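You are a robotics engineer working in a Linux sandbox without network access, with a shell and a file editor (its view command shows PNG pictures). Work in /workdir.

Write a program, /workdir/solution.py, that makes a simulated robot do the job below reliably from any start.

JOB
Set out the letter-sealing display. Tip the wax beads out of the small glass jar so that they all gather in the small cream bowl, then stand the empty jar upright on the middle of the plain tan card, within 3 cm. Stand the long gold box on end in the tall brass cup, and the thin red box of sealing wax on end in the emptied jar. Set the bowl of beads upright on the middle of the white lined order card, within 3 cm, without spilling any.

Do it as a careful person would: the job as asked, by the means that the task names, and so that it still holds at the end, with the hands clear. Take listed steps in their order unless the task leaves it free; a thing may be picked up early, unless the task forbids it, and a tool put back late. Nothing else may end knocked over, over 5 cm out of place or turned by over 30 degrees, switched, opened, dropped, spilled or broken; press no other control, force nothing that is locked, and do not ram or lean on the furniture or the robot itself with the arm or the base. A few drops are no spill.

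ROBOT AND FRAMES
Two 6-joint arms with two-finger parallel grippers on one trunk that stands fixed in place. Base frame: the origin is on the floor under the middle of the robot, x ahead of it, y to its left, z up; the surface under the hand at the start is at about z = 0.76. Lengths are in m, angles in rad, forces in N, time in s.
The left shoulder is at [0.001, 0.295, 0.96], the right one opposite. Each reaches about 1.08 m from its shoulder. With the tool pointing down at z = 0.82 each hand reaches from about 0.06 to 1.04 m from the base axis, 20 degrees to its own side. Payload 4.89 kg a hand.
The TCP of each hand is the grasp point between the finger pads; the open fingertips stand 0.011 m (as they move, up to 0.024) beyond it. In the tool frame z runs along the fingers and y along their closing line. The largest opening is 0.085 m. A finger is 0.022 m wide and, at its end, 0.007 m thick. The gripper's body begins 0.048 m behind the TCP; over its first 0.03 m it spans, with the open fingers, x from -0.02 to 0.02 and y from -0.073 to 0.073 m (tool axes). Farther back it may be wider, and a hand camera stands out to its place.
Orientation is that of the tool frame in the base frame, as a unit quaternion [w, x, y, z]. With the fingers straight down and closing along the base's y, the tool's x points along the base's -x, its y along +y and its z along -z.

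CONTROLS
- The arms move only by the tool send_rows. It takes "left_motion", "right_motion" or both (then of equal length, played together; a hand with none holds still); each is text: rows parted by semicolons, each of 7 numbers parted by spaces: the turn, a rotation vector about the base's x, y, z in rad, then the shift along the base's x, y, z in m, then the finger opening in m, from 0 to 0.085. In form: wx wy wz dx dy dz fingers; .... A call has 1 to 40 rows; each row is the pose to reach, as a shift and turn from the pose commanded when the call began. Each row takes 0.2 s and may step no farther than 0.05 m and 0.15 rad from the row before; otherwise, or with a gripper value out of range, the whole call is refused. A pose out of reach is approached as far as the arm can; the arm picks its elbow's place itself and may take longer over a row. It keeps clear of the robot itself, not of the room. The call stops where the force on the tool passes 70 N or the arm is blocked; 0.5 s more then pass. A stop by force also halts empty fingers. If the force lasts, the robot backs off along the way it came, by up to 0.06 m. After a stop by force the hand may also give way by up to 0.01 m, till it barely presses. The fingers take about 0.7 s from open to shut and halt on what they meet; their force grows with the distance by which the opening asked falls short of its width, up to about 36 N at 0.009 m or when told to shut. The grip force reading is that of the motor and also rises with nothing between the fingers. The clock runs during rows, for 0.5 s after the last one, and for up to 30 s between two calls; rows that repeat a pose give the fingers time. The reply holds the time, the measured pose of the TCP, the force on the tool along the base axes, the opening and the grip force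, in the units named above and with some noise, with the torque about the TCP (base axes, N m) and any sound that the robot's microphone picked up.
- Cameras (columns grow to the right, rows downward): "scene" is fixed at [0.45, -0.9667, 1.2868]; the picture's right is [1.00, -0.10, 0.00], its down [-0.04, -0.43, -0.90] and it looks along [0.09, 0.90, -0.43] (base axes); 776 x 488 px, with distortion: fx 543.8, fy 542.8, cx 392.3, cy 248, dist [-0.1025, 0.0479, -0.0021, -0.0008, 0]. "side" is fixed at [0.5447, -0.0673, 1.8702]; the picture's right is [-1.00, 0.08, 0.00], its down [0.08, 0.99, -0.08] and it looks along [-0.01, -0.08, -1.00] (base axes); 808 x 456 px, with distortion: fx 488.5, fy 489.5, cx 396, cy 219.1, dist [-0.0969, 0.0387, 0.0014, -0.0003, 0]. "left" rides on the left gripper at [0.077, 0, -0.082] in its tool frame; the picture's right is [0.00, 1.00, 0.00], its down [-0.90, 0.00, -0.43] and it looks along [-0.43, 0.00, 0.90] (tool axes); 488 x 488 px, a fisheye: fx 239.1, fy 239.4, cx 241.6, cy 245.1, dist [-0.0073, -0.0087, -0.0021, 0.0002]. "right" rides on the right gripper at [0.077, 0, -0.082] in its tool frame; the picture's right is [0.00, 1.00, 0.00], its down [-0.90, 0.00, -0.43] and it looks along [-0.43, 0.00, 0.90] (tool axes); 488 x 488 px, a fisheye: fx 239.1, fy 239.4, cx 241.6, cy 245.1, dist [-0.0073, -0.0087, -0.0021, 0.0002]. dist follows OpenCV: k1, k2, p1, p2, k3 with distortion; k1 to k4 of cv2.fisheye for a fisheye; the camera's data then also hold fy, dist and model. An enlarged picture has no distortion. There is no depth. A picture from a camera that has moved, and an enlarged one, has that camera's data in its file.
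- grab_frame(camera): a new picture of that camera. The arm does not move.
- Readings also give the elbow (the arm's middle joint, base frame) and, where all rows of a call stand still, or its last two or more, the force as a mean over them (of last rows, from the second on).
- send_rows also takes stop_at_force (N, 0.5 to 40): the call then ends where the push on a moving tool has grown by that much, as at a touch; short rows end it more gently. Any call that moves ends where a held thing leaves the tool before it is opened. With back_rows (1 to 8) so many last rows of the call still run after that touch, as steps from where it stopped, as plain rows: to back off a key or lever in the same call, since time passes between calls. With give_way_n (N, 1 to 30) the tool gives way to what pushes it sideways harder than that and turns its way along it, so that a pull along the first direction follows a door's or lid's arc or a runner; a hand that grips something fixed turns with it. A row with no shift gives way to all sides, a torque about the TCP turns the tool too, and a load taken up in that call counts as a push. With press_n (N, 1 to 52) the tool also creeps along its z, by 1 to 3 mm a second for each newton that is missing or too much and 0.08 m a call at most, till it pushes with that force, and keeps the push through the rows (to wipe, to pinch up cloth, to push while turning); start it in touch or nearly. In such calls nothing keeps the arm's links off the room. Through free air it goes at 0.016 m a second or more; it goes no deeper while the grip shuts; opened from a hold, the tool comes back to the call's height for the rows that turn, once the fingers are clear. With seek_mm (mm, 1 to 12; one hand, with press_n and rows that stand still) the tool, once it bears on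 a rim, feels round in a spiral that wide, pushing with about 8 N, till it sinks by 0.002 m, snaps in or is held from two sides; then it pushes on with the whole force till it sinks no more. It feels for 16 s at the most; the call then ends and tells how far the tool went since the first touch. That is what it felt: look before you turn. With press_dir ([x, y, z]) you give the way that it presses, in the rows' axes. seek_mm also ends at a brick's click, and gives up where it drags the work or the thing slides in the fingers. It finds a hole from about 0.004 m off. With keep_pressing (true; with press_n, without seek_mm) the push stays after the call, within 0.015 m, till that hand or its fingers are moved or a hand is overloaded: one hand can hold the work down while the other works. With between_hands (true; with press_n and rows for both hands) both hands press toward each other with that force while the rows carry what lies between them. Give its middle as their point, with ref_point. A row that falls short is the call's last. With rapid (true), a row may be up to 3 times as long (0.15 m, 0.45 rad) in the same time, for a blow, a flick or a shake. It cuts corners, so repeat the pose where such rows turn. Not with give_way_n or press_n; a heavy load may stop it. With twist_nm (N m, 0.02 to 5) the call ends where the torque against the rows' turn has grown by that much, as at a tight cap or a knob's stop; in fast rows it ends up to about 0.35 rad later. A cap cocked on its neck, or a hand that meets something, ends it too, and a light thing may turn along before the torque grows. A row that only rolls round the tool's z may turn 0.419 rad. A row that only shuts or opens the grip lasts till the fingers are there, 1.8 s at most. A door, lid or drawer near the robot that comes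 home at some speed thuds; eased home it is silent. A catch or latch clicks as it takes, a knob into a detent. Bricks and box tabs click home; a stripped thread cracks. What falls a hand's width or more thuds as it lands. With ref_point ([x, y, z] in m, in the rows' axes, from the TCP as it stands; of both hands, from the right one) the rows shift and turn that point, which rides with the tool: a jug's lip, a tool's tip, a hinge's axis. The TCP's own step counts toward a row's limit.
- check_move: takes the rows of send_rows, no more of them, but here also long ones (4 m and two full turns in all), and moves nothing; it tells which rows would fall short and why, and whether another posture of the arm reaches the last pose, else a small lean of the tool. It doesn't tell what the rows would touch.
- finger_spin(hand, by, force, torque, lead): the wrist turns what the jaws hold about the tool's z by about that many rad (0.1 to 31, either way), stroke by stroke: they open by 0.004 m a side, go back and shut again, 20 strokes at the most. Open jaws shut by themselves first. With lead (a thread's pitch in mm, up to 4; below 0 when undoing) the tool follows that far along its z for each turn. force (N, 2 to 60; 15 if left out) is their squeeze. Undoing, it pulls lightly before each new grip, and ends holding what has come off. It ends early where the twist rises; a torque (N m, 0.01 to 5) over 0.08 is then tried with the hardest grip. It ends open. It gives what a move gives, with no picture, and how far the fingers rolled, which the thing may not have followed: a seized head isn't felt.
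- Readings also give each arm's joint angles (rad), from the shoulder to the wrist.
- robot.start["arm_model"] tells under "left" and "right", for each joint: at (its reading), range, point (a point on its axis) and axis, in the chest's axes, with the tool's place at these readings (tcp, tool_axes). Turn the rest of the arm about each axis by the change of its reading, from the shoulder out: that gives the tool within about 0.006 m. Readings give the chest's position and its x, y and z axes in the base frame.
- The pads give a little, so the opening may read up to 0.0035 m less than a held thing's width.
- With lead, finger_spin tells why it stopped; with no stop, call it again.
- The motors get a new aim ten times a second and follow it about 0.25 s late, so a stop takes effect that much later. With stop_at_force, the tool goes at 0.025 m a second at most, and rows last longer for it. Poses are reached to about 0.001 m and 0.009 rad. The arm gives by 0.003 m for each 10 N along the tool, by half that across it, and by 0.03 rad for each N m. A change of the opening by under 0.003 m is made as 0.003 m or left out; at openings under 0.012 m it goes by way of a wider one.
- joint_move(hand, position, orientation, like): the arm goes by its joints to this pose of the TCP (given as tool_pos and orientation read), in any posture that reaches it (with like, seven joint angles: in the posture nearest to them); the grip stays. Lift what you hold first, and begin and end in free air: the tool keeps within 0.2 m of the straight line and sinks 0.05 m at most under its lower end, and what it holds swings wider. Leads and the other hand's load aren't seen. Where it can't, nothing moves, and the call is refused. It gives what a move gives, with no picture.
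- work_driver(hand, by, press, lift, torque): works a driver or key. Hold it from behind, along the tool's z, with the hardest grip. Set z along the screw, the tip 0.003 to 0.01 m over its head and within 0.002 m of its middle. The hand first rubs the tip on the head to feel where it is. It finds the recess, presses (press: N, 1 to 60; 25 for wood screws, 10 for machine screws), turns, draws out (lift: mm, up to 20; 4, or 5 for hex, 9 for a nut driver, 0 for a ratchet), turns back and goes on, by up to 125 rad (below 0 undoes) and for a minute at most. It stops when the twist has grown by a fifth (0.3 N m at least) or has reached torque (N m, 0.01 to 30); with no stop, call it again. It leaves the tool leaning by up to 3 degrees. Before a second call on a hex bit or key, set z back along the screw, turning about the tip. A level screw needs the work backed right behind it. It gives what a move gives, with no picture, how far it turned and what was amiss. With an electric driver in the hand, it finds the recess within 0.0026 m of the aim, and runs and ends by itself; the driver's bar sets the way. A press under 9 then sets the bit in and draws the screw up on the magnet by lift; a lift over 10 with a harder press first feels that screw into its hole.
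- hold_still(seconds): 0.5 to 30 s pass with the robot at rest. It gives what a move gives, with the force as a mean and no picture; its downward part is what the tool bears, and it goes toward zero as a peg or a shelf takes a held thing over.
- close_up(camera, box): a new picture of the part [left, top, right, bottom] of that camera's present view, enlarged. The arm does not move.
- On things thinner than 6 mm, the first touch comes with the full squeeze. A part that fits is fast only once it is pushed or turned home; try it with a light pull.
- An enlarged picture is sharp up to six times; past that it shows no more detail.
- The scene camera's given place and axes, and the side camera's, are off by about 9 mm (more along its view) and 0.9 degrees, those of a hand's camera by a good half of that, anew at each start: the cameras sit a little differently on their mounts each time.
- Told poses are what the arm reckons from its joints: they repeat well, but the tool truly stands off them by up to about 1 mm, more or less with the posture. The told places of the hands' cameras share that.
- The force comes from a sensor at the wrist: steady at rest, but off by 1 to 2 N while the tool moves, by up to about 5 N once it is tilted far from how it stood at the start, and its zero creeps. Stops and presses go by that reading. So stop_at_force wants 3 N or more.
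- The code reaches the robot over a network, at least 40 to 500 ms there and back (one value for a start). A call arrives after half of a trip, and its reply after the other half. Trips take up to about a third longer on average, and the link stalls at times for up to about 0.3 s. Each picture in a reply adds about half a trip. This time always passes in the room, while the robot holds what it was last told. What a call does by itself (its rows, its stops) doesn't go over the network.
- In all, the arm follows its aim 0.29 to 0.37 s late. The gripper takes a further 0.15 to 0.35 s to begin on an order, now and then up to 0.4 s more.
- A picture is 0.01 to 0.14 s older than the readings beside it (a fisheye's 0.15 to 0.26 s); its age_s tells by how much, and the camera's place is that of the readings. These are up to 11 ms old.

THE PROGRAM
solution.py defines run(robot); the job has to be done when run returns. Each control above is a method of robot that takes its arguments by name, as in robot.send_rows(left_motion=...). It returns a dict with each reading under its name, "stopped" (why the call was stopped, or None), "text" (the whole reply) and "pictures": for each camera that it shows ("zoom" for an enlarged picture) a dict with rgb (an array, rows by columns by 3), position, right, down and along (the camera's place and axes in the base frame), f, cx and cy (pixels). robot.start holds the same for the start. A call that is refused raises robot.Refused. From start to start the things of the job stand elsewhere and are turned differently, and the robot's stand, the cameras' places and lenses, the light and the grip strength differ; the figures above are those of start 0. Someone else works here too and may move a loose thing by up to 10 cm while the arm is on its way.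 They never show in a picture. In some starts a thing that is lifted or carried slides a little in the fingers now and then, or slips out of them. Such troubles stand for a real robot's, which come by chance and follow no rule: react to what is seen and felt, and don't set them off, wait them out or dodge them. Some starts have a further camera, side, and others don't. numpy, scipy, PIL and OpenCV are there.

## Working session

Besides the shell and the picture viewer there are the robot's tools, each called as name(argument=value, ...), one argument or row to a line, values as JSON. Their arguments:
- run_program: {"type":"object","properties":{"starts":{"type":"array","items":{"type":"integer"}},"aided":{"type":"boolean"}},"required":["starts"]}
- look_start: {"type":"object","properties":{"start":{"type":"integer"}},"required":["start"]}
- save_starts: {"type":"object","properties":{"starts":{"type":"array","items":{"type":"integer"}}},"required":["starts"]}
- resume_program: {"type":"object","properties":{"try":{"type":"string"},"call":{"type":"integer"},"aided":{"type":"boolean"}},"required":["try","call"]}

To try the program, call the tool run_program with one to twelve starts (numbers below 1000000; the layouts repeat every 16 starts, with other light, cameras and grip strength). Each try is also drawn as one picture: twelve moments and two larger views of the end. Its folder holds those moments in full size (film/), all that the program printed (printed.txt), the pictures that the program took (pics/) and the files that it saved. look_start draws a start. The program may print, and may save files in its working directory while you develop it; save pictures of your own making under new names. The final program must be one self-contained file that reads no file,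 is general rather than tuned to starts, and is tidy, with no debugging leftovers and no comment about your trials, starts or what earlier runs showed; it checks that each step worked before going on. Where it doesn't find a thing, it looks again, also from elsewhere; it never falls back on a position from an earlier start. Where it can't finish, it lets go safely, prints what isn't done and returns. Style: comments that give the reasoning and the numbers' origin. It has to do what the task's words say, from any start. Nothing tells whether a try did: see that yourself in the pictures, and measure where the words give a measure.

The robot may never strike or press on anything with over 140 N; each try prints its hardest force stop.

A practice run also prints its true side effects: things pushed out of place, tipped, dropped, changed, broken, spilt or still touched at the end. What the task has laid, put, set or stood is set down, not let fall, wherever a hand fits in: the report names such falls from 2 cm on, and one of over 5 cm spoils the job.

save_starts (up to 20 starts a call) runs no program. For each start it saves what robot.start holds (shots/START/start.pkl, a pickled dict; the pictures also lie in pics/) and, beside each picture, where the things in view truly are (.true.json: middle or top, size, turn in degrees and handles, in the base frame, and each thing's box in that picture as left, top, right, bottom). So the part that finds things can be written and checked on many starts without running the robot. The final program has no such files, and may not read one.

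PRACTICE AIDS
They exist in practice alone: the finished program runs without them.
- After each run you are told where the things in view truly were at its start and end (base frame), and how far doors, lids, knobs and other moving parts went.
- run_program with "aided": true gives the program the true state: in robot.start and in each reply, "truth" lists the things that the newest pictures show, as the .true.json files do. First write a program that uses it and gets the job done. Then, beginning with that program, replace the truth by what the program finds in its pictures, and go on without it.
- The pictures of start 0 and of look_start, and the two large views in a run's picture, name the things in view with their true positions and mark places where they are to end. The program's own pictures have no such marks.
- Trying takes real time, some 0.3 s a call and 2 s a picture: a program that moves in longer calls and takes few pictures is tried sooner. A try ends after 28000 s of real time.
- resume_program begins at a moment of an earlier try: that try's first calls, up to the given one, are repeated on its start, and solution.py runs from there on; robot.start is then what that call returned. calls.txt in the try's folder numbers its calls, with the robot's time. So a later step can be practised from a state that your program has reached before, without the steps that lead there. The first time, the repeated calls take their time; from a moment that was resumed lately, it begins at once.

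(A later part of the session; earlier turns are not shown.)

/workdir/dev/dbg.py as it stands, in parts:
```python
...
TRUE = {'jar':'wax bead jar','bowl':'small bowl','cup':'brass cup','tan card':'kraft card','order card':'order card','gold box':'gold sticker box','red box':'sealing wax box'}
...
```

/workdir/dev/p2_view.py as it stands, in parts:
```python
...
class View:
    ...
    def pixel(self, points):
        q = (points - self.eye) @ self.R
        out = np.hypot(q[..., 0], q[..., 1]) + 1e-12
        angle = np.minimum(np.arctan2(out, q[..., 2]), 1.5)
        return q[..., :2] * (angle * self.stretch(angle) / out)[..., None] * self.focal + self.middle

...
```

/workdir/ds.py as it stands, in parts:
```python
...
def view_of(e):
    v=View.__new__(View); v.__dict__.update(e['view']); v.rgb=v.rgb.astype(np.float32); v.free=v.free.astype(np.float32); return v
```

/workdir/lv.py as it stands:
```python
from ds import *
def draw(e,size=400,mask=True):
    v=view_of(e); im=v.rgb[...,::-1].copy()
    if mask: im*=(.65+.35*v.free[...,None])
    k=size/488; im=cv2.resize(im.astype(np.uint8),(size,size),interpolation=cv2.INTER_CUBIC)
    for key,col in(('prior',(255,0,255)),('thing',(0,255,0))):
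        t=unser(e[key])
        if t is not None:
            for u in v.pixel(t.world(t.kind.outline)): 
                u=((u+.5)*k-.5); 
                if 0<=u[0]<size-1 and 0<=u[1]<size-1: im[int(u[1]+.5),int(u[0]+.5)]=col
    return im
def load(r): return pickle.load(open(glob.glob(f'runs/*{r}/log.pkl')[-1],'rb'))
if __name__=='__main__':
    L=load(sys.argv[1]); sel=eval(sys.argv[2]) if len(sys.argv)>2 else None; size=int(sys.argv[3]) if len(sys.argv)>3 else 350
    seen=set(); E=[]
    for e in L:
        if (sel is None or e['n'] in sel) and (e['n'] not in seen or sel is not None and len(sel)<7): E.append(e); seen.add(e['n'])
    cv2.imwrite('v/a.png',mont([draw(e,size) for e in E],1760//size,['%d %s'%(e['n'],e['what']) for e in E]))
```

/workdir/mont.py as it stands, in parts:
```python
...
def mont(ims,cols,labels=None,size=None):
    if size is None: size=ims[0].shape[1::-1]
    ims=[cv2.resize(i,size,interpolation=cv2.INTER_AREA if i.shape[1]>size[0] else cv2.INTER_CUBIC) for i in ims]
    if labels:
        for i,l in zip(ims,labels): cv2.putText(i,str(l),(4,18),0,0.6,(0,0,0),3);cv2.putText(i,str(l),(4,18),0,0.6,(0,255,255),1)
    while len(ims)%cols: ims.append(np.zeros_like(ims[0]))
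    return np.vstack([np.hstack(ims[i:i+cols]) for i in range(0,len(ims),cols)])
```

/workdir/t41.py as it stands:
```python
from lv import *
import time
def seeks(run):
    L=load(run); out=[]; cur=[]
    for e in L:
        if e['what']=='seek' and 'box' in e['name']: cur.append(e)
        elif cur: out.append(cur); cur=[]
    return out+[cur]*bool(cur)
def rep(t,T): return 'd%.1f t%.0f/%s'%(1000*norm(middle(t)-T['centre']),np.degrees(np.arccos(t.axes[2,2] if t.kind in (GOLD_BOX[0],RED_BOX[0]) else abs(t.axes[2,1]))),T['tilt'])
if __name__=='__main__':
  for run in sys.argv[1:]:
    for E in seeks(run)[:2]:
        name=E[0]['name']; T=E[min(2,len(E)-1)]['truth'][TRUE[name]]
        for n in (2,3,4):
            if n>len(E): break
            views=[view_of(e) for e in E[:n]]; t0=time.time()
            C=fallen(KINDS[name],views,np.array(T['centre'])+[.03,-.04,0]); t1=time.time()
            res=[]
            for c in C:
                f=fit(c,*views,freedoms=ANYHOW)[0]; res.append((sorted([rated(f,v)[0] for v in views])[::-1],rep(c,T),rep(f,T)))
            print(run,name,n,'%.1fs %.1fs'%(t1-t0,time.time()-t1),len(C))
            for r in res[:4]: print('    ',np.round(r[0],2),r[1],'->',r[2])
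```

run_program(
  starts=[180,181,182,183,184,185,186,187,188,189,190,191],
  aided=true,
)

```text
start 180: the program ran to its end; ended at 682 s after 320 calls; force stops 0; side effects: none; picture: runs/030_start180/film.png
truly, at the start (base frame, m): wax bead jar middle [0.332, -0.214, 0.802], turned -44.0 degrees; small bowl middle [0.315, -0.095, 0.784], turned 96.0 degrees; kraft card middle [0.5, 0.08, 0.76], turned -93.0 degrees; gold sticker box middle [0.817, 0.133, 0.775], turned -92.0 degrees; brass cup top [0.974, -0.027, 0.764], turned -90.0 degrees; sealing wax box middle [0.812, 0.172, 0.783], turned -90.0 degrees; bead jar top [0.332, -0.214, 0.764], turned -44.0 degrees; order card middle [0.7, -0.155, 0.76], turned -88.0 degrees; sticker pack middle [0.582, 0.282, 0.825], turned -90.0 degrees; sticker pack middle [0.609, 0.284, 0.822], turned -90.0 degrees; sticker pack middle [0.595, 0.295, 0.819], turned -90.0 degrees; sticker pack middle [0.566, 0.298, 0.817], turned -90.0 degrees; sticker pack middle [0.538, 0.305, 0.821], turned -90.0 degrees; sticker pack middle [0.524, 0.3, 0.819], turned -90.0 degrees; sticker pack middle [0.552, 0.313, 0.817], turned -90.0 degrees; sticker pack middle [0.496, 0.295, 0.817], turned -90.0 degrees
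truly, at the end (base frame, m): wax bead jar middle [0.499, 0.078, 0.803], turned -65.0 degrees; small bowl middle [0.315, -0.095, 0.784], turned 96.0 degrees; kraft card middle [0.5, 0.08, 0.76], turned -93.0 degrees; gold sticker box middle [0.98, -0.029, 0.814], turned 168.0 degrees; brass cup top [0.974, -0.027, 0.764], turned -90.0 degrees; sealing wax box middle [0.621, 0.185, 0.805], turned -89.0 degrees; bead jar top [0.499, 0.078, 0.765], turned -65.0 degrees; order card middle [0.7, -0.155, 0.76], turned -88.0 degrees; wrapping cloth middle [0.339, -0.531, 0.76], its own corners [[0.183, -0.372, 0.761], [0.181, -0.675, 0.761], [0.485, -0.683, 0.761], [0.487, -0.381, 0.761]], 100% lying open; postal scale tare button middle [0.529, -0.605, 0.779], slid to -0.0 (shut 0.0, open 0.002); sticker pack middle [0.496, 0.295, 0.817], turned -90.0 degrees; sticker pack middle [0.524, 0.3, 0.819], turned -90.0 degrees; sticker pack middle [0.538, 0.305, 0.821], turned -90.0 degrees; sticker pack middle [0.552, 0.313, 0.817], turned -90.0 degrees
truly, parts that move: stamp frame slides from 0 (shut) to 14 (open) mm: -0 at the start, -0 to -0 on the way, -0 at the end; postal scale tare button slides from 0 (shut) to 2 (open) mm: -0 at the start, -0 to -0 on the way, -0 at the end
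Mishap: the right arm stopped: the held thing left the tool (made up 413)
Mishap: the left arm stopped: the held thing left the tool (made up 442)
Mishap: the left arm stopped: stopped in row 14 (left hand): the force on the tool changed by as much as was asked; the commanded pose now lies on the row's line, as far along as the tool got
Mishap: the right arm stopped: the held thing left the tool (made up 527)
Mishap: the red box isn't to be seen
Not done: red box to jar, bowl to order card, finding the red box

start 181: the program ran to its end; ended at 579 s after 301 calls; force stops 0; side effects: none; picture: runs/030_start181/film.png
truly, at the start (base frame, m): wax bead jar middle [0.357, -0.213, 0.802], turned -75.0 degrees; small bowl middle [0.346, 0.091, 0.784], turned -26.0 degrees; kraft card middle [0.5, 0.18, 0.76], turned -93.0 degrees; gold sticker box middle [0.817, 0.233, 0.775], turned -92.0 degrees; brass cup top [0.974, 0.073, 0.764], turned -90.0 degrees; sealing wax box middle [0.812, 0.272, 0.783], turned -90.0 degrees; bead jar top [0.357, -0.213, 0.764], turned -75.0 degrees; order card middle [0.7, -0.055, 0.76], turned -88.0 degrees; sticker pack middle [0.582, 0.382, 0.825], turned -90.0 degrees; sticker pack middle [0.609, 0.384, 0.822], turned -90.0 degrees; greeting card box middle [0.683, 0.221, 0.793], turned -90.0 degrees; sticker pack middle [0.595, 0.395, 0.819], turned -90.0 degrees; sticker pack middle [0.566, 0.398, 0.817], turned -90.0 degrees; sticker pack middle [0.524, 0.4, 0.819], turned -90.0 degrees; sticker pack middle [0.538, 0.405, 0.821], turned -90.0 degrees; sticker pack middle [0.496, 0.395, 0.817], turned -90.0 degrees
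truly, at the end (base frame, m): wax bead jar middle [0.501, 0.182, 0.803], turned -171.0 degrees; small bowl middle [0.346, 0.091, 0.784], turned -26.0 degrees; kraft card middle [0.5, 0.18, 0.76], turned -93.0 degrees; gold sticker box middle [0.976, 0.074, 0.814], turned 102.0 degrees; brass cup top [0.974, 0.073, 0.764], turned -90.0 degrees; sealing wax box middle [0.566, 0.212, 0.791], turned -3.0 degrees; bead jar top [0.501, 0.182, 0.765], turned -171.0 degrees; order card middle [0.7, -0.055, 0.76], turned -88.0 degrees; sticker pack middle [0.496, 0.395, 0.817], turned -90.0 degrees; sticker pack middle [0.524, 0.4, 0.819], turned -90.0 degrees; sticker pack middle [0.538, 0.405, 0.821], turned -90.0 degrees; wrapping cloth middle [0.339, -0.431, 0.76], its own corners [[0.183, -0.272, 0.761], [0.181, -0.575, 0.761], [0.485, -0.583, 0.761], [0.487, -0.281, 0.761]], 100% lying open; sticker pack middle [0.552, 0.413, 0.817], turned -90.0 degrees; postal scale tare button middle [0.529, -0.505, 0.779], slid to -0.0 (shut 0.0, open 0.002); sticker pack middle [0.566, 0.398, 0.817], turned -90.0 degrees; sticker pack middle [0.582, 0.382, 0.825], turned -90.0 degrees
truly, parts that move: postal scale tare button slides from 0 (shut) to 2 (open) mm: -0 at the start, -0 to -0 on the way, -0 at the end; stamp frame slides from 0 (shut) to 14 (open) mm: -0 at the start, -0 to -0 on the way, -0 at the end; second small drawer slides from 0 (shut) to 50 (open) mm: 0 at the start, 0 to 0 on the way, 0 at the end
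Mishap: the left arm stopped: stopped in row 6 (left hand): the force on the tool changed by as much as was asked; the commanded pose now lies on the row's line, as far along as the tool got
Mishap: the right arm stopped: the held thing left the tool (made up 589)
Mishap: the red box isn't to be seen
Not done: red box to jar, bowl to order card, finding the red box

start 182: the program ran to its end; ended at 644 s after 280 calls; force stops 0; side effects: none; picture: runs/030_start182/film.png
truly, at the start (base frame, m): wax bead jar middle [0.382, -0.141, 0.802], turned -137.0 degrees; small bowl middle [0.321, 0.156, 0.784], turned 63.0 degrees; kraft card middle [0.5, 0.18, 0.76], turned -93.0 degrees; gold sticker box middle [0.816, 0.125, 0.775], turned -169.0 degrees; brass cup top [0.974, 0.073, 0.764], turned -90.0 degrees; sealing wax box middle [0.812, 0.272, 0.783], turned -90.0 degrees; bead jar top [0.382, -0.141, 0.764], turned -137.0 degrees; order card middle [0.7, -0.055, 0.76], turned -88.0 degrees; sticker pack middle [0.609, 0.384, 0.822], turned -90.0 degrees; sticker pack middle [0.582, 0.382, 0.825], turned -90.0 degrees; sticker pack middle [0.595, 0.395, 0.819], turned -90.0 degrees; sticker pack middle [0.566, 0.398, 0.817], turned -90.0 degrees; sticker pack middle [0.538, 0.405, 0.821], turned -90.0 degrees; sticker pack middle [0.552, 0.413, 0.817], turned -90.0 degrees; gift tag box middle [0.705, 0.315, 0.793], turned -92.0 degrees; clear lid middle [0.742, 0.427, 0.81], turned -91.0 degrees
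truly, at the end (base frame, m): wax bead jar middle [0.501, 0.183, 0.803], turned 115.0 degrees; small bowl middle [0.321, 0.156, 0.784], turned 63.0 degrees; kraft card middle [0.5, 0.18, 0.76], turned -93.0 degrees; gold sticker box middle [0.982, 0.071, 0.814], turned -12.0 degrees; brass cup top [0.974, 0.073, 0.764], turned -90.0 degrees; sealing wax box middle [0.74, 0.254, 0.827], turned -97.0 degrees; bead jar top [0.501, 0.183, 0.765], turned 115.0 degrees; order card middle [0.7, -0.055, 0.76], turned -88.0 degrees; sticker pack middle [0.496, 0.395, 0.817], turned -90.0 degrees; sticker pack middle [0.524, 0.4, 0.819], turned -90.0 degrees; sticker pack middle [0.538, 0.405, 0.821], turned -90.0 degrees; wrapping cloth middle [0.339, -0.431, 0.76], its own corners [[0.183, -0.272, 0.761], [0.181, -0.575, 0.761], [0.485, -0.583, 0.761], [0.487, -0.281, 0.761]], 100% lying open; sticker pack middle [0.552, 0.413, 0.817], turned -90.0 degrees; postal scale tare button middle [0.529, -0.505, 0.779], slid to -0.0 (shut 0.0, open 0.002); sticker pack middle [0.566, 0.398, 0.817], turned -90.0 degrees; sticker pack middle [0.582, 0.382, 0.825], turned -90.0 degrees
truly, parts that move: postal scale tare button slides from 0 (shut) to 2 (open) mm: -0 at the start, -0 to -0 on the way, -0 at the end; stamp frame slides from 0 (shut) to 14 (open) mm: -0 at the start, -0 to -0 on the way, -0 at the end; second small drawer slides from 0 (shut) to 50 (open) mm: 0 at the start, 0 to 0 on the way, 0 at the end
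Mishap: the gold box isn't where it was
Mishap: the left arm stopped: the held thing left the tool (made up 101)
Mishap: the right arm stopped: the held thing left the tool (made up 904)
Mishap: the red box isn't where it was
Mishap: the right arm stopped: the held thing left the tool (made up 290)
Mishap: the red box isn't to be seen
Not done: red box to jar, bowl to order card, finding the red box

start 183: the program ran to its end; ended at 400 s after 214 calls; force stops 0; side effects: none; picture: runs/030_start183/film.png
truly, at the start (base frame, m): wax bead jar middle [0.284, -0.266, 0.802], turned -153.0 degrees; small bowl middle [0.363, 0.016, 0.784], turned -97.0 degrees; kraft card middle [0.5, 0.08, 0.76], turned -93.0 degrees; gold sticker box middle [0.817, 0.133, 0.775], turned -92.0 degrees; brass cup top [0.974, -0.027, 0.764], turned -90.0 degrees; sealing wax box middle [0.812, 0.172, 0.783], turned -90.0 degrees; bead jar top [0.284, -0.266, 0.764], turned -153.0 degrees; order card middle [0.7, -0.155, 0.76], turned -88.0 degrees; sticker pack middle [0.582, 0.282, 0.825], turned -90.0 degrees; sticker pack middle [0.609, 0.284, 0.822], turned -90.0 degrees; sticker pack middle [0.595, 0.295, 0.819], turned -90.0 degrees; sticker pack middle [0.566, 0.298, 0.817], turned -90.0 degrees; sticker pack middle [0.538, 0.305, 0.821], turned -90.0 degrees; greeting card box middle [0.683, 0.121, 0.793], turned -90.0 degrees; sticker pack middle [0.524, 0.3, 0.819], turned -90.0 degrees; sticker pack middle [0.552, 0.313, 0.817], turned -90.0 degrees
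truly, at the end (base frame, m): wax bead jar middle [0.501, 0.083, 0.803], turned 146.0 degrees; small bowl middle [0.363, 0.016, 0.784], turned -97.0 degrees; kraft card middle [0.5, 0.08, 0.76], turned -93.0 degrees; gold sticker box middle [0.98, -0.027, 0.814], turned 90.0 degrees; brass cup top [0.974, -0.027, 0.764], turned -90.0 degrees; sealing wax box middle [0.657, 0.194, 0.811], turned 128.0 degrees; bead jar top [0.501, 0.083, 0.765], turned 146.0 degrees; order card middle [0.7, -0.155, 0.76], turned -88.0 degrees; wrapping cloth middle [0.339, -0.531, 0.76], its own corners [[0.183, -0.372, 0.761], [0.181, -0.675, 0.761], [0.485, -0.683, 0.761], [0.487, -0.381, 0.761]], 100% lying open; postal scale tare button middle [0.529, -0.605, 0.779], slid to -0.0 (shut 0.0, open 0.002); sticker pack middle [0.496, 0.295, 0.817], turned -90.0 degrees; sticker pack middle [0.524, 0.3, 0.819], turned -90.0 degrees; sticker pack middle [0.538, 0.305, 0.821], turned -90.0 degrees; sticker pack middle [0.552, 0.313, 0.817], turned -90.0 degrees
truly, parts that move: stamp frame slides from 0 (shut) to 14 (open) mm: -0 at the start, -0 to -0 on the way, -0 at the end; postal scale tare button slides from 0 (shut) to 2 (open) mm: -0 at the start, -0 to -0 on the way, -0 at the end
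Mishap: the right arm stopped: the held thing left the tool (made up 902)
Mishap: the red box isn't to be seen
Not done: red box to jar, bowl to order card, finding the red box

start 184: the program ran to its end; ended at 430 s after 230 calls; force stops 0; side effects: gold foil pack was dropped, not set down; picture: runs/030_start184/film.png
truly, at the start (base frame, m): wax bead jar middle [0.342, -0.199, 0.802], turned 172.0 degrees; small bowl middle [0.321, 0.051, 0.784], turned 69.0 degrees; kraft card middle [0.5, 0.08, 0.76], turned -93.0 degrees; gold sticker box middle [0.817, 0.133, 0.775], turned -92.0 degrees; brass cup top [0.974, -0.027, 0.764], turned -90.0 degrees; sealing wax box middle [0.812, 0.172, 0.783], turned -90.0 degrees; bead jar top [0.342, -0.199, 0.764], turned 172.0 degrees; order card middle [0.7, -0.155, 0.76], turned -88.0 degrees; ink pad middle [0.54, -0.18, 0.768], turned -90.0 degrees; sticker pack middle [0.582, 0.282, 0.825], turned -90.0 degrees; backing card middle [0.54, -0.31, 0.761], turned -92.0 degrees; sticker pack middle [0.609, 0.284, 0.822], turned -90.0 degrees; sticker pack middle [0.538, 0.305, 0.821], turned -90.0 degrees; sticker pack middle [0.524, 0.3, 0.819], turned -90.0 degrees; sticker pack middle [0.496, 0.295, 0.817], turned -90.0 degrees; sticker pack middle [0.566, 0.298, 0.817], turned -90.0 degrees
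truly, at the end (base frame, m): wax bead jar middle [0.5, 0.081, 0.803], turned 64.0 degrees; small bowl middle [0.321, 0.051, 0.784], turned 69.0 degrees; kraft card middle [0.5, 0.08, 0.76], turned -93.0 degrees; gold sticker box middle [0.821, 0.001, 0.79], turned -177.0 degrees; brass cup top [0.974, -0.027, 0.764], turned -90.0 degrees; sealing wax box middle [0.823, 0.207, 0.783], turned -90.0 degrees; bead jar top [0.5, 0.081, 0.765], turned 64.0 degrees; order card middle [0.7, -0.155, 0.76], turned -88.0 degrees; wrapping cloth middle [0.339, -0.531, 0.76], its own corners [[0.183, -0.372, 0.761], [0.181, -0.675, 0.761], [0.485, -0.683, 0.761], [0.487, -0.381, 0.761]], 100% lying open; sticker pack middle [0.496, 0.295, 0.817], turned -90.0 degrees; sticker pack middle [0.524, 0.3, 0.819], turned -90.0 degrees; sticker pack middle [0.538, 0.305, 0.821], turned -90.0 degrees; sticker pack middle [0.552, 0.313, 0.817], turned -90.0 degrees
truly, parts that move: stamp frame slides from 0 (shut) to 14 (open) mm: -0 at the start, -0 to -0 on the way, -0 at the end; postal scale tare button slides from 0 (shut) to 2 (open) mm: -0 at the start, -0 to -0 on the way, -0 at the end; light switch turns from -4 (shut) to 4 (open) degrees: -4.5 at the start, -4.5 to -4.5 on the way, -4.5 at the end
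Mishap: the right arm stopped: the held thing left the tool (made up 329)
Mishap: the left arm stopped: the held thing left the tool (made up 275)
Mishap: the gold box isn't to be seen
Not done: gold box to cup, red box to jar, bowl to order card, finding the gold box

start 185: the program ran to its end; ended at 451 s after 217 calls; force stops 0; side effects: none; picture: runs/030_start185/film.png
truly, at the start (base frame, m): wax bead jar middle [0.392, -0.202, 0.802], turned -23.0 degrees; small bowl middle [0.421, -0.02, 0.784], turned -84.0 degrees; kraft card middle [0.55, 0.08, 0.76], turned -93.0 degrees; gold sticker box middle [0.867, 0.133, 0.775], turned -92.0 degrees; brass cup top [1.024, -0.027, 0.764], turned -90.0 degrees; sealing wax box middle [0.862, 0.172, 0.783], turned -90.0 degrees; bead jar top [0.392, -0.202, 0.764], turned -23.0 degrees; order card middle [0.75, -0.155, 0.76], turned -88.0 degrees; sticker pack middle [0.546, 0.295, 0.817], turned -90.0 degrees; sticker pack middle [0.574, 0.3, 0.819], turned -90.0 degrees; sticker pack middle [0.588, 0.305, 0.821], turned -90.0 degrees; sticker pack middle [0.632, 0.282, 0.825], turned -90.0 degrees; sticker pack middle [0.616, 0.298, 0.817], turned -90.0 degrees; sticker pack middle [0.602, 0.313, 0.817], turned -90.0 degrees; sticker pack middle [0.659, 0.284, 0.822], turned -90.0 degrees; sticker pack middle [0.645, 0.295, 0.819], turned -90.0 degrees
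truly, at the end (base frame, m): wax bead jar middle [0.55, 0.08, 0.803], turned -9.0 degrees; small bowl middle [0.421, -0.02, 0.784], turned -84.0 degrees; kraft card middle [0.55, 0.08, 0.76], turned -93.0 degrees; gold sticker box middle [1.031, -0.028, 0.814], turned 90.0 degrees; brass cup top [1.024, -0.027, 0.764], turned -90.0 degrees; sealing wax box middle [0.693, 0.151, 0.827], turned -112.0 degrees; bead jar top [0.55, 0.08, 0.765], turned -9.0 degrees; order card middle [0.75, -0.155, 0.76], turned -88.0 degrees; wrapping cloth middle [0.389, -0.531, 0.76], its own corners [[0.233, -0.372, 0.761], [0.231, -0.675, 0.761], [0.535, -0.683, 0.761], [0.537, -0.381, 0.761]], 100% lying open; postal scale tare button middle [0.579, -0.605, 0.779], slid to -0.0 (shut 0.0, open 0.002); sticker pack middle [0.546, 0.295, 0.817], turned -90.0 degrees
truly, parts that move: stamp frame slides from 0 (shut) to 14 (open) mm: -0 at the start, -0 to -0 on the way, -0 at the end; postal scale tare button slides from 0 (shut) to 2 (open) mm: -0 at the start, -0 to -0 on the way, -0 at the end
Mishap: the right arm stopped: the held thing left the tool (made up 536)
Mishap: the red box isn't to be seen
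Not done: red box to jar, bowl to order card, finding the red box

start 186: the program ran to its end; ended at 503 s after 232 calls; force stops 0; side effects: none; picture: runs/030_start186/film.png
truly, at the start (base frame, m): wax bead jar middle [0.308, -0.352, 0.802], turned -57.0 degrees; small bowl middle [0.456, -0.149, 0.784], turned -84.0 degrees; kraft card middle [0.55, -0.02, 0.76], turned -93.0 degrees; gold sticker box middle [0.866, -0.015, 0.775], turned -2.0 degrees; brass cup top [1.024, -0.127, 0.764], turned -90.0 degrees; sealing wax box middle [0.862, 0.072, 0.783], turned -90.0 degrees; bead jar top [0.308, -0.352, 0.764], turned -57.0 degrees; order card middle [0.75, -0.255, 0.76], turned -88.0 degrees; sticker pack middle [0.546, 0.195, 0.817], turned -90.0 degrees; sticker pack middle [0.574, 0.2, 0.819], turned -90.0 degrees; sticker pack middle [0.588, 0.205, 0.821], turned -90.0 degrees; sticker pack middle [0.632, 0.182, 0.825], turned -90.0 degrees; sticker pack middle [0.616, 0.198, 0.817], turned -90.0 degrees; sticker pack middle [0.602, 0.213, 0.817], turned -90.0 degrees; sticker pack middle [0.659, 0.184, 0.822], turned -90.0 degrees; sticker pack middle [0.645, 0.195, 0.819], turned -90.0 degrees
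truly, at the end (base frame, m): wax bead jar middle [0.551, -0.02, 0.803], turned -60.0 degrees; small bowl middle [0.456, -0.149, 0.784], turned -84.0 degrees; kraft card middle [0.55, -0.02, 0.76], turned -93.0 degrees; gold sticker box middle [1.015, -0.137, 0.814], turned 155.0 degrees; brass cup top [1.025, -0.127, 0.764], turned -90.0 degrees; sealing wax box middle [0.721, 0.051, 0.827], turned -101.0 degrees; bead jar top [0.551, -0.02, 0.765], turned -60.0 degrees; order card middle [0.75, -0.255, 0.76], turned -88.0 degrees; wrapping cloth middle [0.389, -0.631, 0.76], its own corners [[0.233, -0.472, 0.761], [0.231, -0.775, 0.761], [0.535, -0.783, 0.761], [0.537, -0.481, 0.761]], 100% lying open
truly, parts that move: wrapping drawer slides from 0 (shut) to 300 (open) mm: 0 at the start, 0 to 0 on the way, 0 at the end; stamp frame slides from 0 (shut) to 14 (open) mm: -0 at the start, -0 to -0 on the way, -0 at the end; postal scale tare button slides from 0 (shut) to 2 (open) mm: -0 at the start, -0 to -0 on the way, -0 at the end; top pink notebook cover turns from 0 (shut) to 180 (open) degrees: -0 at the start, -0 to -0 on the way, -0 at the end; tape drawer slides from 0 (shut) to 300 (open) mm: 0 at the start, 0 to 0 on the way, 0 at the end; light switch turns from -4 (shut) to 4 (open) degrees: -4.5 at the start, -4.5 to -4.5 on the way, -4.5 at the end
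Mishap: the right arm stopped: the held thing left the tool (made up 420)
solution.py:1759: RuntimeWarning: invalid value encountered in arccos
  say('grasp', name, 'cost %.2f' % cost, arm.side, 'head %.0f lean %.0f open %.3f' % (np.degrees(np.arctan2(thing.axes[1, 0], thing.axes[0, 0])), np.degrees(np.arccos(-R[2, 2])), grip.opening), p)
Mishap: the right arm stopped: the held thing left the tool (made up 107)
Mishap: the right arm stopped: the held thing left the tool (made up 632)
Mishap: the red box isn't to be seen
Not done: red box to jar, bowl to order card, finding the red box

start 187: the program ran to its end; ended at 424 s after 204 calls; force stops 0; side effects: none; picture: runs/030_start187/film.png
truly, at the start (base frame, m): wax bead jar middle [0.387, -0.345, 0.802], turned 152.0 degrees; small bowl middle [0.344, -0.031, 0.784], turned 66.0 degrees; kraft card middle [0.5, 0.03, 0.76], turned -93.0 degrees; gold sticker box middle [0.81, -0.04, 0.775], turned 176.0 degrees; brass cup top [0.974, -0.077, 0.764], turned -90.0 degrees; sealing wax box middle [0.812, 0.122, 0.783], turned -90.0 degrees; bead jar top [0.387, -0.345, 0.764], turned 152.0 degrees; order card middle [0.7, -0.205, 0.76], turned -88.0 degrees; small print middle [0.694, -0.37, 0.761], its own corners [[0.625, -0.328, 0.76], [0.628, -0.417, 0.76], [0.763, -0.413, 0.76], [0.76, -0.323, 0.76]], 100% lying open; paste pot lid middle [0.77, -0.5, 0.787], turned -90.0 degrees; backing card middle [0.54, -0.36, 0.761], turned -92.0 degrees; paste pot middle [0.77, -0.5, 0.775], turned -90.0 degrees; self inking stamp middle [0.82, -0.18, 0.808], turned -90.0 degrees; water jug middle [0.925, -0.505, 0.865], turned -90.0 degrees; ink pad middle [0.54, -0.23, 0.768],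 turned -90.0 degrees; sticker pack middle [0.496, 0.245, 0.817], turned -90.0 degrees
truly, at the end (base frame, m): wax bead jar middle [0.499, 0.032, 0.803], turned 157.0 degrees; small bowl middle [0.344, -0.031, 0.784], turned 66.0 degrees; kraft card middle [0.5, 0.03, 0.76], turned -93.0 degrees; gold sticker box middle [0.979, -0.076, 0.814], turned -78.0 degrees; brass cup top [0.974, -0.077, 0.764], turned -90.0 degrees; sealing wax box middle [0.776, 0.101, 0.814], turned -84.0 degrees; bead jar top [0.499, 0.032, 0.765], turned 157.0 degrees; order card middle [0.7, -0.205, 0.76], turned -88.0 degrees; wrapping cloth middle [0.339, -0.581, 0.76], its own corners [[0.183, -0.422, 0.761], [0.181, -0.725, 0.761], [0.485, -0.733, 0.761], [0.487, -0.431, 0.761]], 100% lying open
truly, parts that move: stamp frame slides from 0 (shut) to 14 (open) mm: -0 at the start, -0 to -0 on the way, -0 at the end; postal scale tare button slides from 0 (shut) to 2 (open) mm: -0 at the start, -0 to -0 on the way, -0 at the end; top pink notebook cover turns from 0 (shut) to 180 (open) degrees: -0 at the start, -0 to -0 on the way, -0 at the end
Mishap: the gold box isn't where it was
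Mishap: the right arm stopped: the held thing left the tool (made up 350)
Mishap: the red box isn't to be seen
Not done: red box to jar, bowl to order card, finding the red box

start 188: the program ran to its end; ended at 550 s after 292 calls; force stops 0; side effects: none; picture: runs/030_start188/film.png
truly, at the start (base frame, m): wax bead jar middle [0.277, -0.183, 0.802], turned 46.0 degrees; small bowl middle [0.291, -0.044, 0.784], turned 16.0 degrees; kraft card middle [0.5, 0.08, 0.76], turned -93.0 degrees; gold sticker box middle [0.817, 0.133, 0.775], turned -92.0 degrees; brass cup top [0.974, -0.027, 0.764], turned -90.0 degrees; sealing wax box middle [0.812, 0.172, 0.783], turned -90.0 degrees; bead jar top [0.277, -0.183, 0.764], turned 46.0 degrees; order card middle [0.7, -0.155, 0.76], turned -88.0 degrees; sticker pack middle [0.582, 0.282, 0.825], turned -90.0 degrees; backing card middle [0.54, -0.31, 0.761], turned -92.0 degrees; sticker pack middle [0.609, 0.284, 0.822], turned -90.0 degrees; ink pad middle [0.54, -0.18, 0.768], turned -90.0 degrees; sticker pack middle [0.538, 0.305, 0.821], turned -90.0 degrees; sticker pack middle [0.524, 0.3, 0.819], turned -90.0 degrees; sticker pack middle [0.566, 0.298, 0.817], turned -90.0 degrees; sticker pack middle [0.595, 0.295, 0.819], turned -90.0 degrees
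truly, at the end (base frame, m): wax bead jar middle [0.5, 0.08, 0.803], turned -15.0 degrees; small bowl middle [0.291, -0.044, 0.784], turned 16.0 degrees; kraft card middle [0.5, 0.08, 0.76], turned -93.0 degrees; gold sticker box middle [0.947, 0.048, 0.791], turned 148.0 degrees; brass cup top [0.974, -0.027, 0.764], turned -90.0 degrees; sealing wax box middle [0.823, 0.206, 0.783], turned -90.0 degrees; bead jar top [0.5, 0.08, 0.765], turned -15.0 degrees; order card middle [0.7, -0.155, 0.76], turned -88.0 degrees; wrapping cloth middle [0.339, -0.531, 0.76], its own corners [[0.183, -0.372, 0.761], [0.181, -0.675, 0.761], [0.485, -0.683, 0.761], [0.487, -0.381, 0.761]], 100% lying open; sticker pack middle [0.496, 0.295, 0.817], turned -90.0 degrees; sticker pack middle [0.524, 0.3, 0.819], turned -90.0 degrees; sticker pack middle [0.538, 0.305, 0.821], turned -90.0 degrees; sticker pack middle [0.552, 0.313, 0.817], turned -90.0 degrees
truly, parts that move: stamp frame slides from 0 (shut) to 14 (open) mm: -0 at the start, -0 to -0 on the way, -0 at the end; postal scale tare button slides from 0 (shut) to 2 (open) mm: -0 at the start, -0 to -0 on the way, -0 at the end; light switch turns from -4 (shut) to 4 (open) degrees: -4.5 at the start, -4.5 to -4.5 on the way, -4.5 at the end
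Mishap: the right arm stopped: the held thing left the tool (made up 886)
Mishap: the left arm stopped: stopped in row 11 (left hand): the force on the tool changed by as much as was asked; the commanded pose now lies on the row's line, as far along as the tool got
Mishap: the left arm stopped: the held thing left the tool (made up 659)
Mishap: there is no room to take the gold box
Mishap: there is no room to take the gold box
Mishap: there is no room to take the gold box
Mishap: there is no room to take the gold box
Not done: gold box to cup, red box to jar, bowl to order card, finding the gold box

start 189: the program ran to its end; ended at 398 s after 214 calls; force stops 0; side effects: none; picture: runs/030_start189/film.png
truly, at the start (base frame, m): wax bead jar middle [0.266, -0.093, 0.802], turned 160.0 degrees; small bowl middle [0.38, -0.084, 0.784], turned -2.0 degrees; kraft card middle [0.5, 0.08, 0.76], turned -93.0 degrees; gold sticker box middle [0.817, 0.133, 0.775], turned -92.0 degrees; brass cup top [0.974, -0.027, 0.764], turned -90.0 degrees; sealing wax box middle [0.812, 0.172, 0.783], turned -90.0 degrees; bead jar top [0.266, -0.093, 0.764], turned 160.0 degrees; order card middle [0.7, -0.155, 0.76], turned -88.0 degrees; sticker pack middle [0.582, 0.282, 0.825], turned -90.0 degrees; sticker pack middle [0.609, 0.284, 0.822], turned -90.0 degrees; sticker pack middle [0.595, 0.295, 0.819], turned -90.0 degrees; sticker pack middle [0.538, 0.305, 0.821], turned -90.0 degrees; sticker pack middle [0.566, 0.298, 0.817], turned -90.0 degrees; sticker pack middle [0.524, 0.3, 0.819], turned -90.0 degrees; sticker pack middle [0.552, 0.313, 0.817], turned -90.0 degrees; backing card middle [0.54, -0.31, 0.761], turned -92.0 degrees
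truly, at the end (base frame, m): wax bead jar middle [0.501, 0.081, 0.803], turned 167.0 degrees; small bowl middle [0.38, -0.084, 0.784], turned -2.0 degrees; kraft card middle [0.5, 0.08, 0.76], turned -93.0 degrees; gold sticker box middle [0.979, -0.027, 0.814], turned 90.0 degrees; brass cup top [0.974, -0.027, 0.764], turned -90.0 degrees; sealing wax box middle [0.629, 0.154, 0.827], turned -113.0 degrees; bead jar top [0.501, 0.081, 0.765], turned 167.0 degrees; order card middle [0.7, -0.155, 0.76], turned -88.0 degrees; wrapping cloth middle [0.339, -0.531, 0.76], its own corners [[0.183, -0.372, 0.761], [0.181, -0.675, 0.761], [0.485, -0.683, 0.761], [0.487, -0.381, 0.761]], 100% lying open; postal scale tare button middle [0.529, -0.605, 0.779], slid to -0.0 (shut 0.0, open 0.002); sticker pack middle [0.496, 0.295, 0.817], turned -90.0 degrees; sticker pack middle [0.524, 0.3, 0.819], turned -90.0 degrees; sticker pack middle [0.538, 0.305, 0.821], turned -90.0 degrees; sticker pack middle [0.552, 0.313, 0.817], turned -90.0 degrees
truly, parts that move: stamp frame slides from 0 (shut) to 14 (open) mm: -0 at the start, -0 to -0 on the way, -0 at the end; postal scale tare button slides from 0 (shut) to 2 (open) mm: -0 at the start, -0 to -0 on the way, -0 at the end
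Mishap: the right arm stopped: the held thing left the tool (made up 140)
Mishap: the red box isn't to be seen
Not done: red box to jar, bowl to order card, finding the red box

start 190: the program ran to its end; ended at 398 s after 212 calls; force stops 0; side effects: none; picture: runs/030_start190/film.png
truly, at the start (base frame, m): wax bead jar middle [0.468, -0.075, 0.802], turned 6.0 degrees; small bowl middle [0.341, -0.002, 0.784], turned -25.0 degrees; kraft card middle [0.55, 0.13, 0.76], turned -93.0 degrees; gold sticker box middle [0.859, 0.02, 0.775], turned -179.0 degrees; brass cup top [0.951, -0.032, 0.764], turned 179.0 degrees; sealing wax box middle [0.862, 0.222, 0.783], turned -90.0 degrees; bead jar top [0.468, -0.075, 0.764], turned 6.0 degrees; order card middle [0.75, -0.105, 0.76], turned -88.0 degrees; sticker pack middle [0.632, 0.332, 0.825], turned -90.0 degrees; sticker pack middle [0.659, 0.334, 0.822], turned -90.0 degrees; sticker pack middle [0.588, 0.355, 0.821], turned -90.0 degrees; sticker pack middle [0.574, 0.35, 0.819], turned -90.0 degrees; backing card middle [0.59, -0.26, 0.761], turned -92.0 degrees; sticker pack middle [0.616, 0.348, 0.817], turned -90.0 degrees; sticker pack middle [0.645, 0.345, 0.819], turned -90.0 degrees; sticker pack middle [0.546, 0.345, 0.817], turned -90.0 degrees
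truly, at the end (base frame, m): wax bead jar middle [0.548, 0.131, 0.803], turned 114.0 degrees; small bowl middle [0.341, -0.002, 0.784], turned -25.0 degrees; kraft card middle [0.55, 0.13, 0.76], turned -93.0 degrees; gold sticker box middle [0.943, -0.018, 0.814], turned 103.0 degrees; brass cup top [0.95, -0.032, 0.764], turned 180.0 degrees; sealing wax box middle [0.728, 0.203, 0.827], turned -106.0 degrees; bead jar top [0.548, 0.131, 0.765], turned 114.0 degrees; order card middle [0.75, -0.105, 0.76], turned -88.0 degrees; wrapping cloth middle [0.389, -0.481, 0.76], its own corners [[0.233, -0.322, 0.761], [0.231, -0.625, 0.761], [0.535, -0.633, 0.761], [0.537, -0.331, 0.761]], 100% lying open; sticker pack middle [0.546, 0.345, 0.817], turned -90.0 degrees; sticker pack middle [0.574, 0.35, 0.819], turned -90.0 degrees; postal scale tare button middle [0.579, -0.555, 0.779], slid to -0.0 (shut 0.0, open 0.002); sticker pack middle [0.588, 0.355, 0.821], turned -90.0 degrees; sticker pack middle [0.602, 0.363, 0.817], turned -90.0 degrees
truly, parts that move: postal scale tare button slides from 0 (shut) to 2 (open) mm: -0 at the start, -0 to -0 on the way, -0 at the end; stamp frame slides from 0 (shut) to 14 (open) mm: -0 at the start, -0 to -0 on the way, -0 at the end
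Mishap: the left arm stopped: the held thing left the tool (made up 211)
Mishap: the left arm stopped: the held thing left the tool (made up 129)
Mishap: the right arm stopped: the held thing left the tool (made up 35)
Mishap: the red box isn't to be seen
Not done: red box to jar, bowl to order card, finding the red box

start 191: the program ran to its end; ended at 419 s after 222 calls; force stops 0; side effects: none; picture: runs/030_start191/film.png
truly, at the start (base frame, m): wax bead jar middle [0.402, -0.22, 0.802], turned 37.0 degrees; small bowl middle [0.294, 0.041, 0.784], turned -77.0 degrees; kraft card middle [0.5, 0.13, 0.76], turned -93.0 degrees; gold sticker box middle [0.817, 0.183, 0.775], turned -92.0 degrees; brass cup top [0.974, 0.023, 0.764], turned -90.0 degrees; sealing wax box middle [0.804, 0.065, 0.783], turned -4.0 degrees; bead jar top [0.402, -0.22, 0.764], turned 37.0 degrees; order card middle [0.7, -0.105, 0.76], turned -88.0 degrees; sticker pack middle [0.582, 0.332, 0.825], turned -90.0 degrees; sticker pack middle [0.496, 0.345, 0.817], turned -90.0 degrees; sticker pack middle [0.524, 0.35, 0.819], turned -90.0 degrees; sticker pack middle [0.538, 0.355, 0.821], turned -90.0 degrees; sticker pack middle [0.566, 0.348, 0.817], turned -90.0 degrees; sticker pack middle [0.552, 0.363, 0.817], turned -90.0 degrees; sticker pack middle [0.609, 0.334, 0.822], turned -90.0 degrees; sticker pack middle [0.595, 0.345, 0.819], turned -90.0 degrees
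truly, at the end (base frame, m): wax bead jar middle [0.501, 0.131, 0.803], turned 13.0 degrees; small bowl middle [0.294, 0.041, 0.784], turned -77.0 degrees; kraft card middle [0.5, 0.13, 0.76], turned -93.0 degrees; gold sticker box middle [0.98, 0.023, 0.814], turned 101.0 degrees; brass cup top [0.974, 0.023, 0.764], turned -90.0 degrees; sealing wax box middle [0.696, 0.051, 0.811], turned -97.0 degrees; bead jar top [0.501, 0.131, 0.765], turned 13.0 degrees; order card middle [0.7, -0.105, 0.76], turned -88.0 degrees; wrapping cloth middle [0.339, -0.481, 0.76], its own corners [[0.183, -0.322, 0.761], [0.181, -0.625, 0.761], [0.485, -0.633, 0.761], [0.487, -0.331, 0.761]], 100% lying open; sticker pack middle [0.496, 0.345, 0.817], turned -90.0 degrees; sticker pack middle [0.524, 0.35, 0.819], turned -90.0 degrees; postal scale tare button middle [0.529, -0.555, 0.779], slid to -0.0 (shut 0.0, open 0.002); sticker pack middle [0.538, 0.355, 0.821], turned -90.0 degrees; sticker pack middle [0.552, 0.363, 0.817], turned -90.0 degrees; sticker pack middle [0.566, 0.348, 0.817], turned -90.0 degrees; sticker pack middle [0.582, 0.332, 0.825], turned -90.0 degrees
truly, parts that move: stamp frame slides from 0 (shut) to 14 (open) mm: -0 at the start, -0 to -0 on the way, -0 at the end; postal scale tare button slides from 0 (shut) to 2 (open) mm: -0 at the start, -0 to -0 on the way, -0 at the end
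Mishap: the left arm stopped: the held thing left the tool (made up 793)
Mishap: the right arm stopped: the held thing left the tool (made up 399)
Mishap: the red box isn't to be seen
Not done: red box to jar, bowl to order card, finding the red box
```

```bash
cd /workdir && grep -n -B14 -A8 "STOP" runs/030_start181/log.txt | grep -v "zoom" | sed -n 1,200p | awk '/TROUBLE the left/{f=1} {print}' | grep -B18 -A12 "TROUBLE the left" | cut -c1-170; for r in 180 188; do echo; grep -B9 -A3 "TROUBLE the left arm stopped: stopped" runs/030_start$r/log.txt | cut -c1-170; done
```

```text
39-#107 t230 grasp red box cost 2.60 left head -179 lean 12 open 0.022 [0.8162 0.272  0.8142]
40-#111 t237 spot red box [0.8122 0.2727 0.783 ] err[0.2 0.7 0.0] tilt 0 s1.00
41-#111 t237 spot gold box [0.8173 0.2333 0.7755] err[0.3 0.3 0.5] tilt 0 s1.00
42-#114 t241 spot red box [0.8127 0.2729 0.783 ] err[0.7 0.9 0.0] tilt 0 s0.66
43-#114 t241 spot gold box [0.8177 0.2335 0.7755] err[0.7 0.5 0.5] tilt 0 s1.00
44-#116 t248 width 0.0140 41.0
45-#116 t248 shift [0. 0. 0.]
46:#119 t253 STOP send_rows stopped in row 9 (left hand): the force on the tool changed by as much as w
47-#120 t254 released 0.0187 0.0190
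48-#123 t260 spot red box [0.8121 0.2727 0.783 ] err[0.1 0.7 0.0] tilt 0 s1.00
49-#123 t260 grasp gold box cost 5.55 left head 178 lean 12 open 0.042 [0.8473 0.2321 0.7877]
50-#127 t266 spot gold box [0.8175 0.2337 0.7755] err[0.5 0.7 0.5] tilt 0 s1.00
51-#127 t266 spot cup [0.9802 0.0705 0.764 ] err[6.2 -2.5 0.0] tilt None s1.00
52-#127 t266 spot red box [0.8124 0.2729 0.783 ] err[0.4 0.9 0.0] tilt 0 s1.00
53-#130 t270 spot gold box [0.8174 0.2338 0.7755] err[0.4 0.8 0.5] tilt 0 s1.00
54-#130 t270 spot cup [0.8047 0.2367 0.764 ] err[-169.3 163.7 0.0] tilt None s0.00
55-#130 t270 spot red box [0.8124 0.2732 0.783 ] err[0.4 1.2 0.0] tilt 0 s1.00
56:#131 t272 STOP send_rows stopped in row 6 (left hand): the force on the tool changed by as much as w
57-#131 t272 TROUBLE the left arm stopped: stopped in row 6 (left hand): the force on the tool changed by as much as was asked; the commanded pose now lies on the row's l
58-#132 t275 grasp red box cost 2.74 left head -179 lean 12 open 0.018 [0.8164 0.2729 0.8142]
59-#136 t279 spot red box [0.8121 0.2725 0.783 ] err[0.1 0.5 0.0] tilt 0 s1.00
60-#136 t279 spot gold box [0.8173 0.2336 0.7755] err[0.3 0.6 0.5] tilt 0 s1.00
61-#139 t283 spot red box [0.8126 0.2727 0.783 ] err[0.6 0.7 0.0] tilt 0 s1.00
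62-#139 t283 spot gold box [0.8175 0.2335 0.7755] err[0.5 0.5 0.5] tilt 0 s1.00
63-#141 t289 width 0.0140 40.5
64-#141 t289 shift [0. 0. 0.]
65:#144 t294 STOP send_rows stopped in row 9 (left hand): the force on the tool changed by as much as w
66-#145 t296 released 0.0187 0.0190
67-#148 t301 spot red box [0.8121 0.2736 0.783 ] err[0.1 0.6 0.0] tilt 0 s1.00
68-#148 t301 grasp gold box cost 5.10 left head 178 lean 12 open 0.042 [0.8323 0.233  0.7927]
69-#152 t306 spot gold box [0.8175 0.2337 0.7755] err[0.5 0.7 0.5] tilt 0 s1.00

#218 t474 spot gold box [0.8124 0.1398 0.779 ] err[-0.6 -1.2 0.0] tilt 90 s1.00
#218 t474 grasp gold box cost 3.76 left head -52 lean 29 open 0.045 [0.7852 0.1743 0.796 ]
#222 t485 spot gold box [0.8113 0.1403 0.779 ] err[-1.7 -0.7 0.0] tilt 90 s1.00
#222 t485 spot cup [ 0.9748 -0.0293  0.764 ] err[0.8 -2.3 0.0] tilt None s1.00
#222 t485 spot red box [0.8294 0.2283 0.783 ] err[-1.6 -0.7 0.0] tilt 0 s1.00
#225 t489 spot gold box [0.8115 0.1404 0.779 ] err[-1.5 -0.6 0.0] tilt 90 s1.00
#225 t489 spot cup [0.8975 0.0971 0.764 ] err[-76.5 124.1 0.0] tilt None s0.22
#225 t489 spot red box [0.8298 0.2286 0.783 ] err[-1.2 -0.4 0.0] tilt 0 s1.00
#226 t494 STOP send_rows stopped in row 14 (left hand): the force on the tool changed by as much as 
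#226 t494 TROUBLE the left arm stopped: stopped in row 14 (left hand): the force on the tool changed by as much as was asked; the commanded pose now lies on the row's lin
#227 t497 grasp gold box cost 4.08 left head -52 lean 36 open 0.039 [0.7844 0.1751 0.8006]
#231 t503 spot gold box [0.8113 0.1397 0.779 ] err[-1.7 -1.3 0.0] tilt 90 s1.00
#231 t503 spot cup [ 0.9745 -0.0297  0.764 ] err[0.5 -2.7 0.0] tilt None s1.00

#167 t346 spot gold box [0.8102 0.0966 0.779 ] err[1.2 0.6 0.0] tilt 90 s1.00
#167 t346 grasp gold box cost 3.66 left head -41 lean 29 open 0.045 [0.7771 0.1255 0.801 ]
#171 t358 spot gold box [0.8089 0.0964 0.779 ] err[-0.1 0.4 0.0] tilt 90 s1.00
#171 t358 spot cup [ 0.9756 -0.028   0.764 ] err[1.6 -1.0 0.0] tilt None s1.00
#171 t358 spot red box [0.8226 0.2059 0.783 ] err[-0.4 -0.1 0.0] tilt 0 s1.00
#174 t362 spot gold box [0.809  0.0962 0.779 ] err[0.0 0.2 0.0] tilt 90 s1.00
#174 t362 spot cup [0.9019 0.0707 0.764 ] err[-72.1 97.7 0.0] tilt None s0.21
#174 t362 spot red box [0.8227 0.206  0.783 ] err[-0.3 -0.0 0.0] tilt 0 s1.00
#175 t365 STOP send_rows stopped in row 11 (left hand): the force on the tool changed by as much as 
#175 t365 TROUBLE the left arm stopped: stopped in row 11 (left hand): the force on the tool changed by as much as was asked; the commanded pose now lies on the row's lin
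#176 t368 grasp gold box cost 4.19 left head -41 lean 29 open 0.039 [0.7759 0.1251 0.801 ]
#180 t376 spot gold box [0.8089 0.0964 0.779 ] err[-0.1 0.4 0.0] tilt 90 s1.00
#180 t376 spot cup [ 0.9758 -0.028   0.764 ] err[1.8 -1.0 0.0] tilt None s1.00
```

```bash
cd /workdir && cat > t43.py <<'EOF'
from t41 import *
ims=[];lab=[]
for run in sorted(glob.glob('runs/030_*')):
    S=seeks(run[5:])
    for k,E in enumerate(S):
        name=E[0]['name']; T=E[min(2,len(E)-1)]['truth'][TRUE[name]]
        print(run,k,name,len(E),np.round(T['centre'],3),T['tilt'],[float(round(e['score'],2)) for e in E[:4]])
        if len(E)<3: continue
        for e in E[:4]:
            v=view_of(e); u=v.pixel(np.array(T['centre'])).astype(int).clip(90,398)
            c=lambda im: cv2.resize(im[u[1]-90:u[1]+90,u[0]-90:u[0]+90].astype(np.uint8),(216,216))
            ims+=[c(v.rgb[...,::-1])]; lab+=[run[-3:]]
cv2.imwrite('v/a.png',mont(ims,8,lab))
print(T)
EOF
OMP_NUM_THREADS=1 python t43.py
```

```text
runs/030_start180 0 gold box 1 [0.812 0.123 0.779] 90 [0.94]
runs/030_start180 1 gold box 3 [0.798 0.149 0.779] 90 [0.78, 0.82, 1.0]
runs/030_start180 2 red box 6 [0.621 0.185 0.805] 54 [0.28, 0.26, 0.25, 0.11]
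runs/030_start181 0 red box 6 [0.566 0.212 0.791] 98 [0.12, 0.14, 0.12, 0.12]
runs/030_start182 0 gold box 1 [0.81  0.177 0.775] 0 [1.0]
runs/030_start182 1 gold box 1 [0.808 0.115 0.779] 90 [1.0]
runs/030_start182 2 gold box 1 [0.858 0.053 0.779] 90 [1.0]
runs/030_start182 3 red box 1 [0.812 0.272 0.783] 0 [1.0]
runs/030_start182 4 red box 6 [0.74  0.254 0.827] 0 [0.39, 0.41, 0.41, 0.45]
runs/030_start183 0 red box 6 [0.657 0.194 0.811] 90 [0.28, 0.49, 0.37, 0.33]
runs/030_start184 0 gold box 1 [0.804 0.098 0.775] 0 [1.0]
runs/030_start184 1 gold box 6 [0.821 0.001 0.79 ] 90 [0.35, 0.36, 0.57, 0.57]
runs/030_start185 0 red box 6 [0.693 0.151 0.827] 0 [0.26, 0.14, 0.14, 0.11]
runs/030_start186 0 gold box 1 [ 0.877 -0.122  0.779] 90 [1.0]
runs/030_start186 1 red box 6 [0.721 0.051 0.827] 0 [0.27, 0.27, 0.26, 0.16]
runs/030_start187 0 gold box 1 [0.831 0.011 0.775] 0 [1.0]
runs/030_start187 1 red box 6 [0.776 0.101 0.814] 46 [0.37, 0.34, 0.34, 0.34]
runs/030_start188 0 gold box 1 [0.801 0.087 0.779] 90 [1.0]
runs/030_start188 1 gold box 6 [0.947 0.048 0.791] 18 [0.54, 0.54, 0.61, 0.71]
runs/030_start188 2 gold box 2 [0.947 0.048 0.791] 18 [0.64, 1.0]
runs/030_start188 3 gold box 2 [0.947 0.048 0.791] 18 [0.68, 1.0]
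runs/030_start188 4 gold box 2 [0.947 0.048 0.791] 18 [0.64, 0.96]
runs/030_start189 0 red box 6 [0.629 0.154 0.827] 0 [0.31, 0.15, 0.15, 0.11]
runs/030_start190 0 gold box 1 [0.888 0.047 0.779] 90 [0.92]
runs/030_start190 1 red box 6 [0.728 0.203 0.827] 0 [0.23, 0.16, 0.24, 0.16]
runs/030_start191 0 red box 1 [0.784 0.114 0.783] 0 [1.0]
runs/030_start191 1 red box 6 [0.696 0.051 0.811] 90 [0.16, 0.16, 0.17, 0.42]
{'name': 'sealing wax box', 'centre': [0.696, 0.051, 0.811], 'size': [0.014, 0.108, 0.046], 'yaw': -97.0, 'tilt': 90, 'foot_top_z': [0.804, 0.818]}
```

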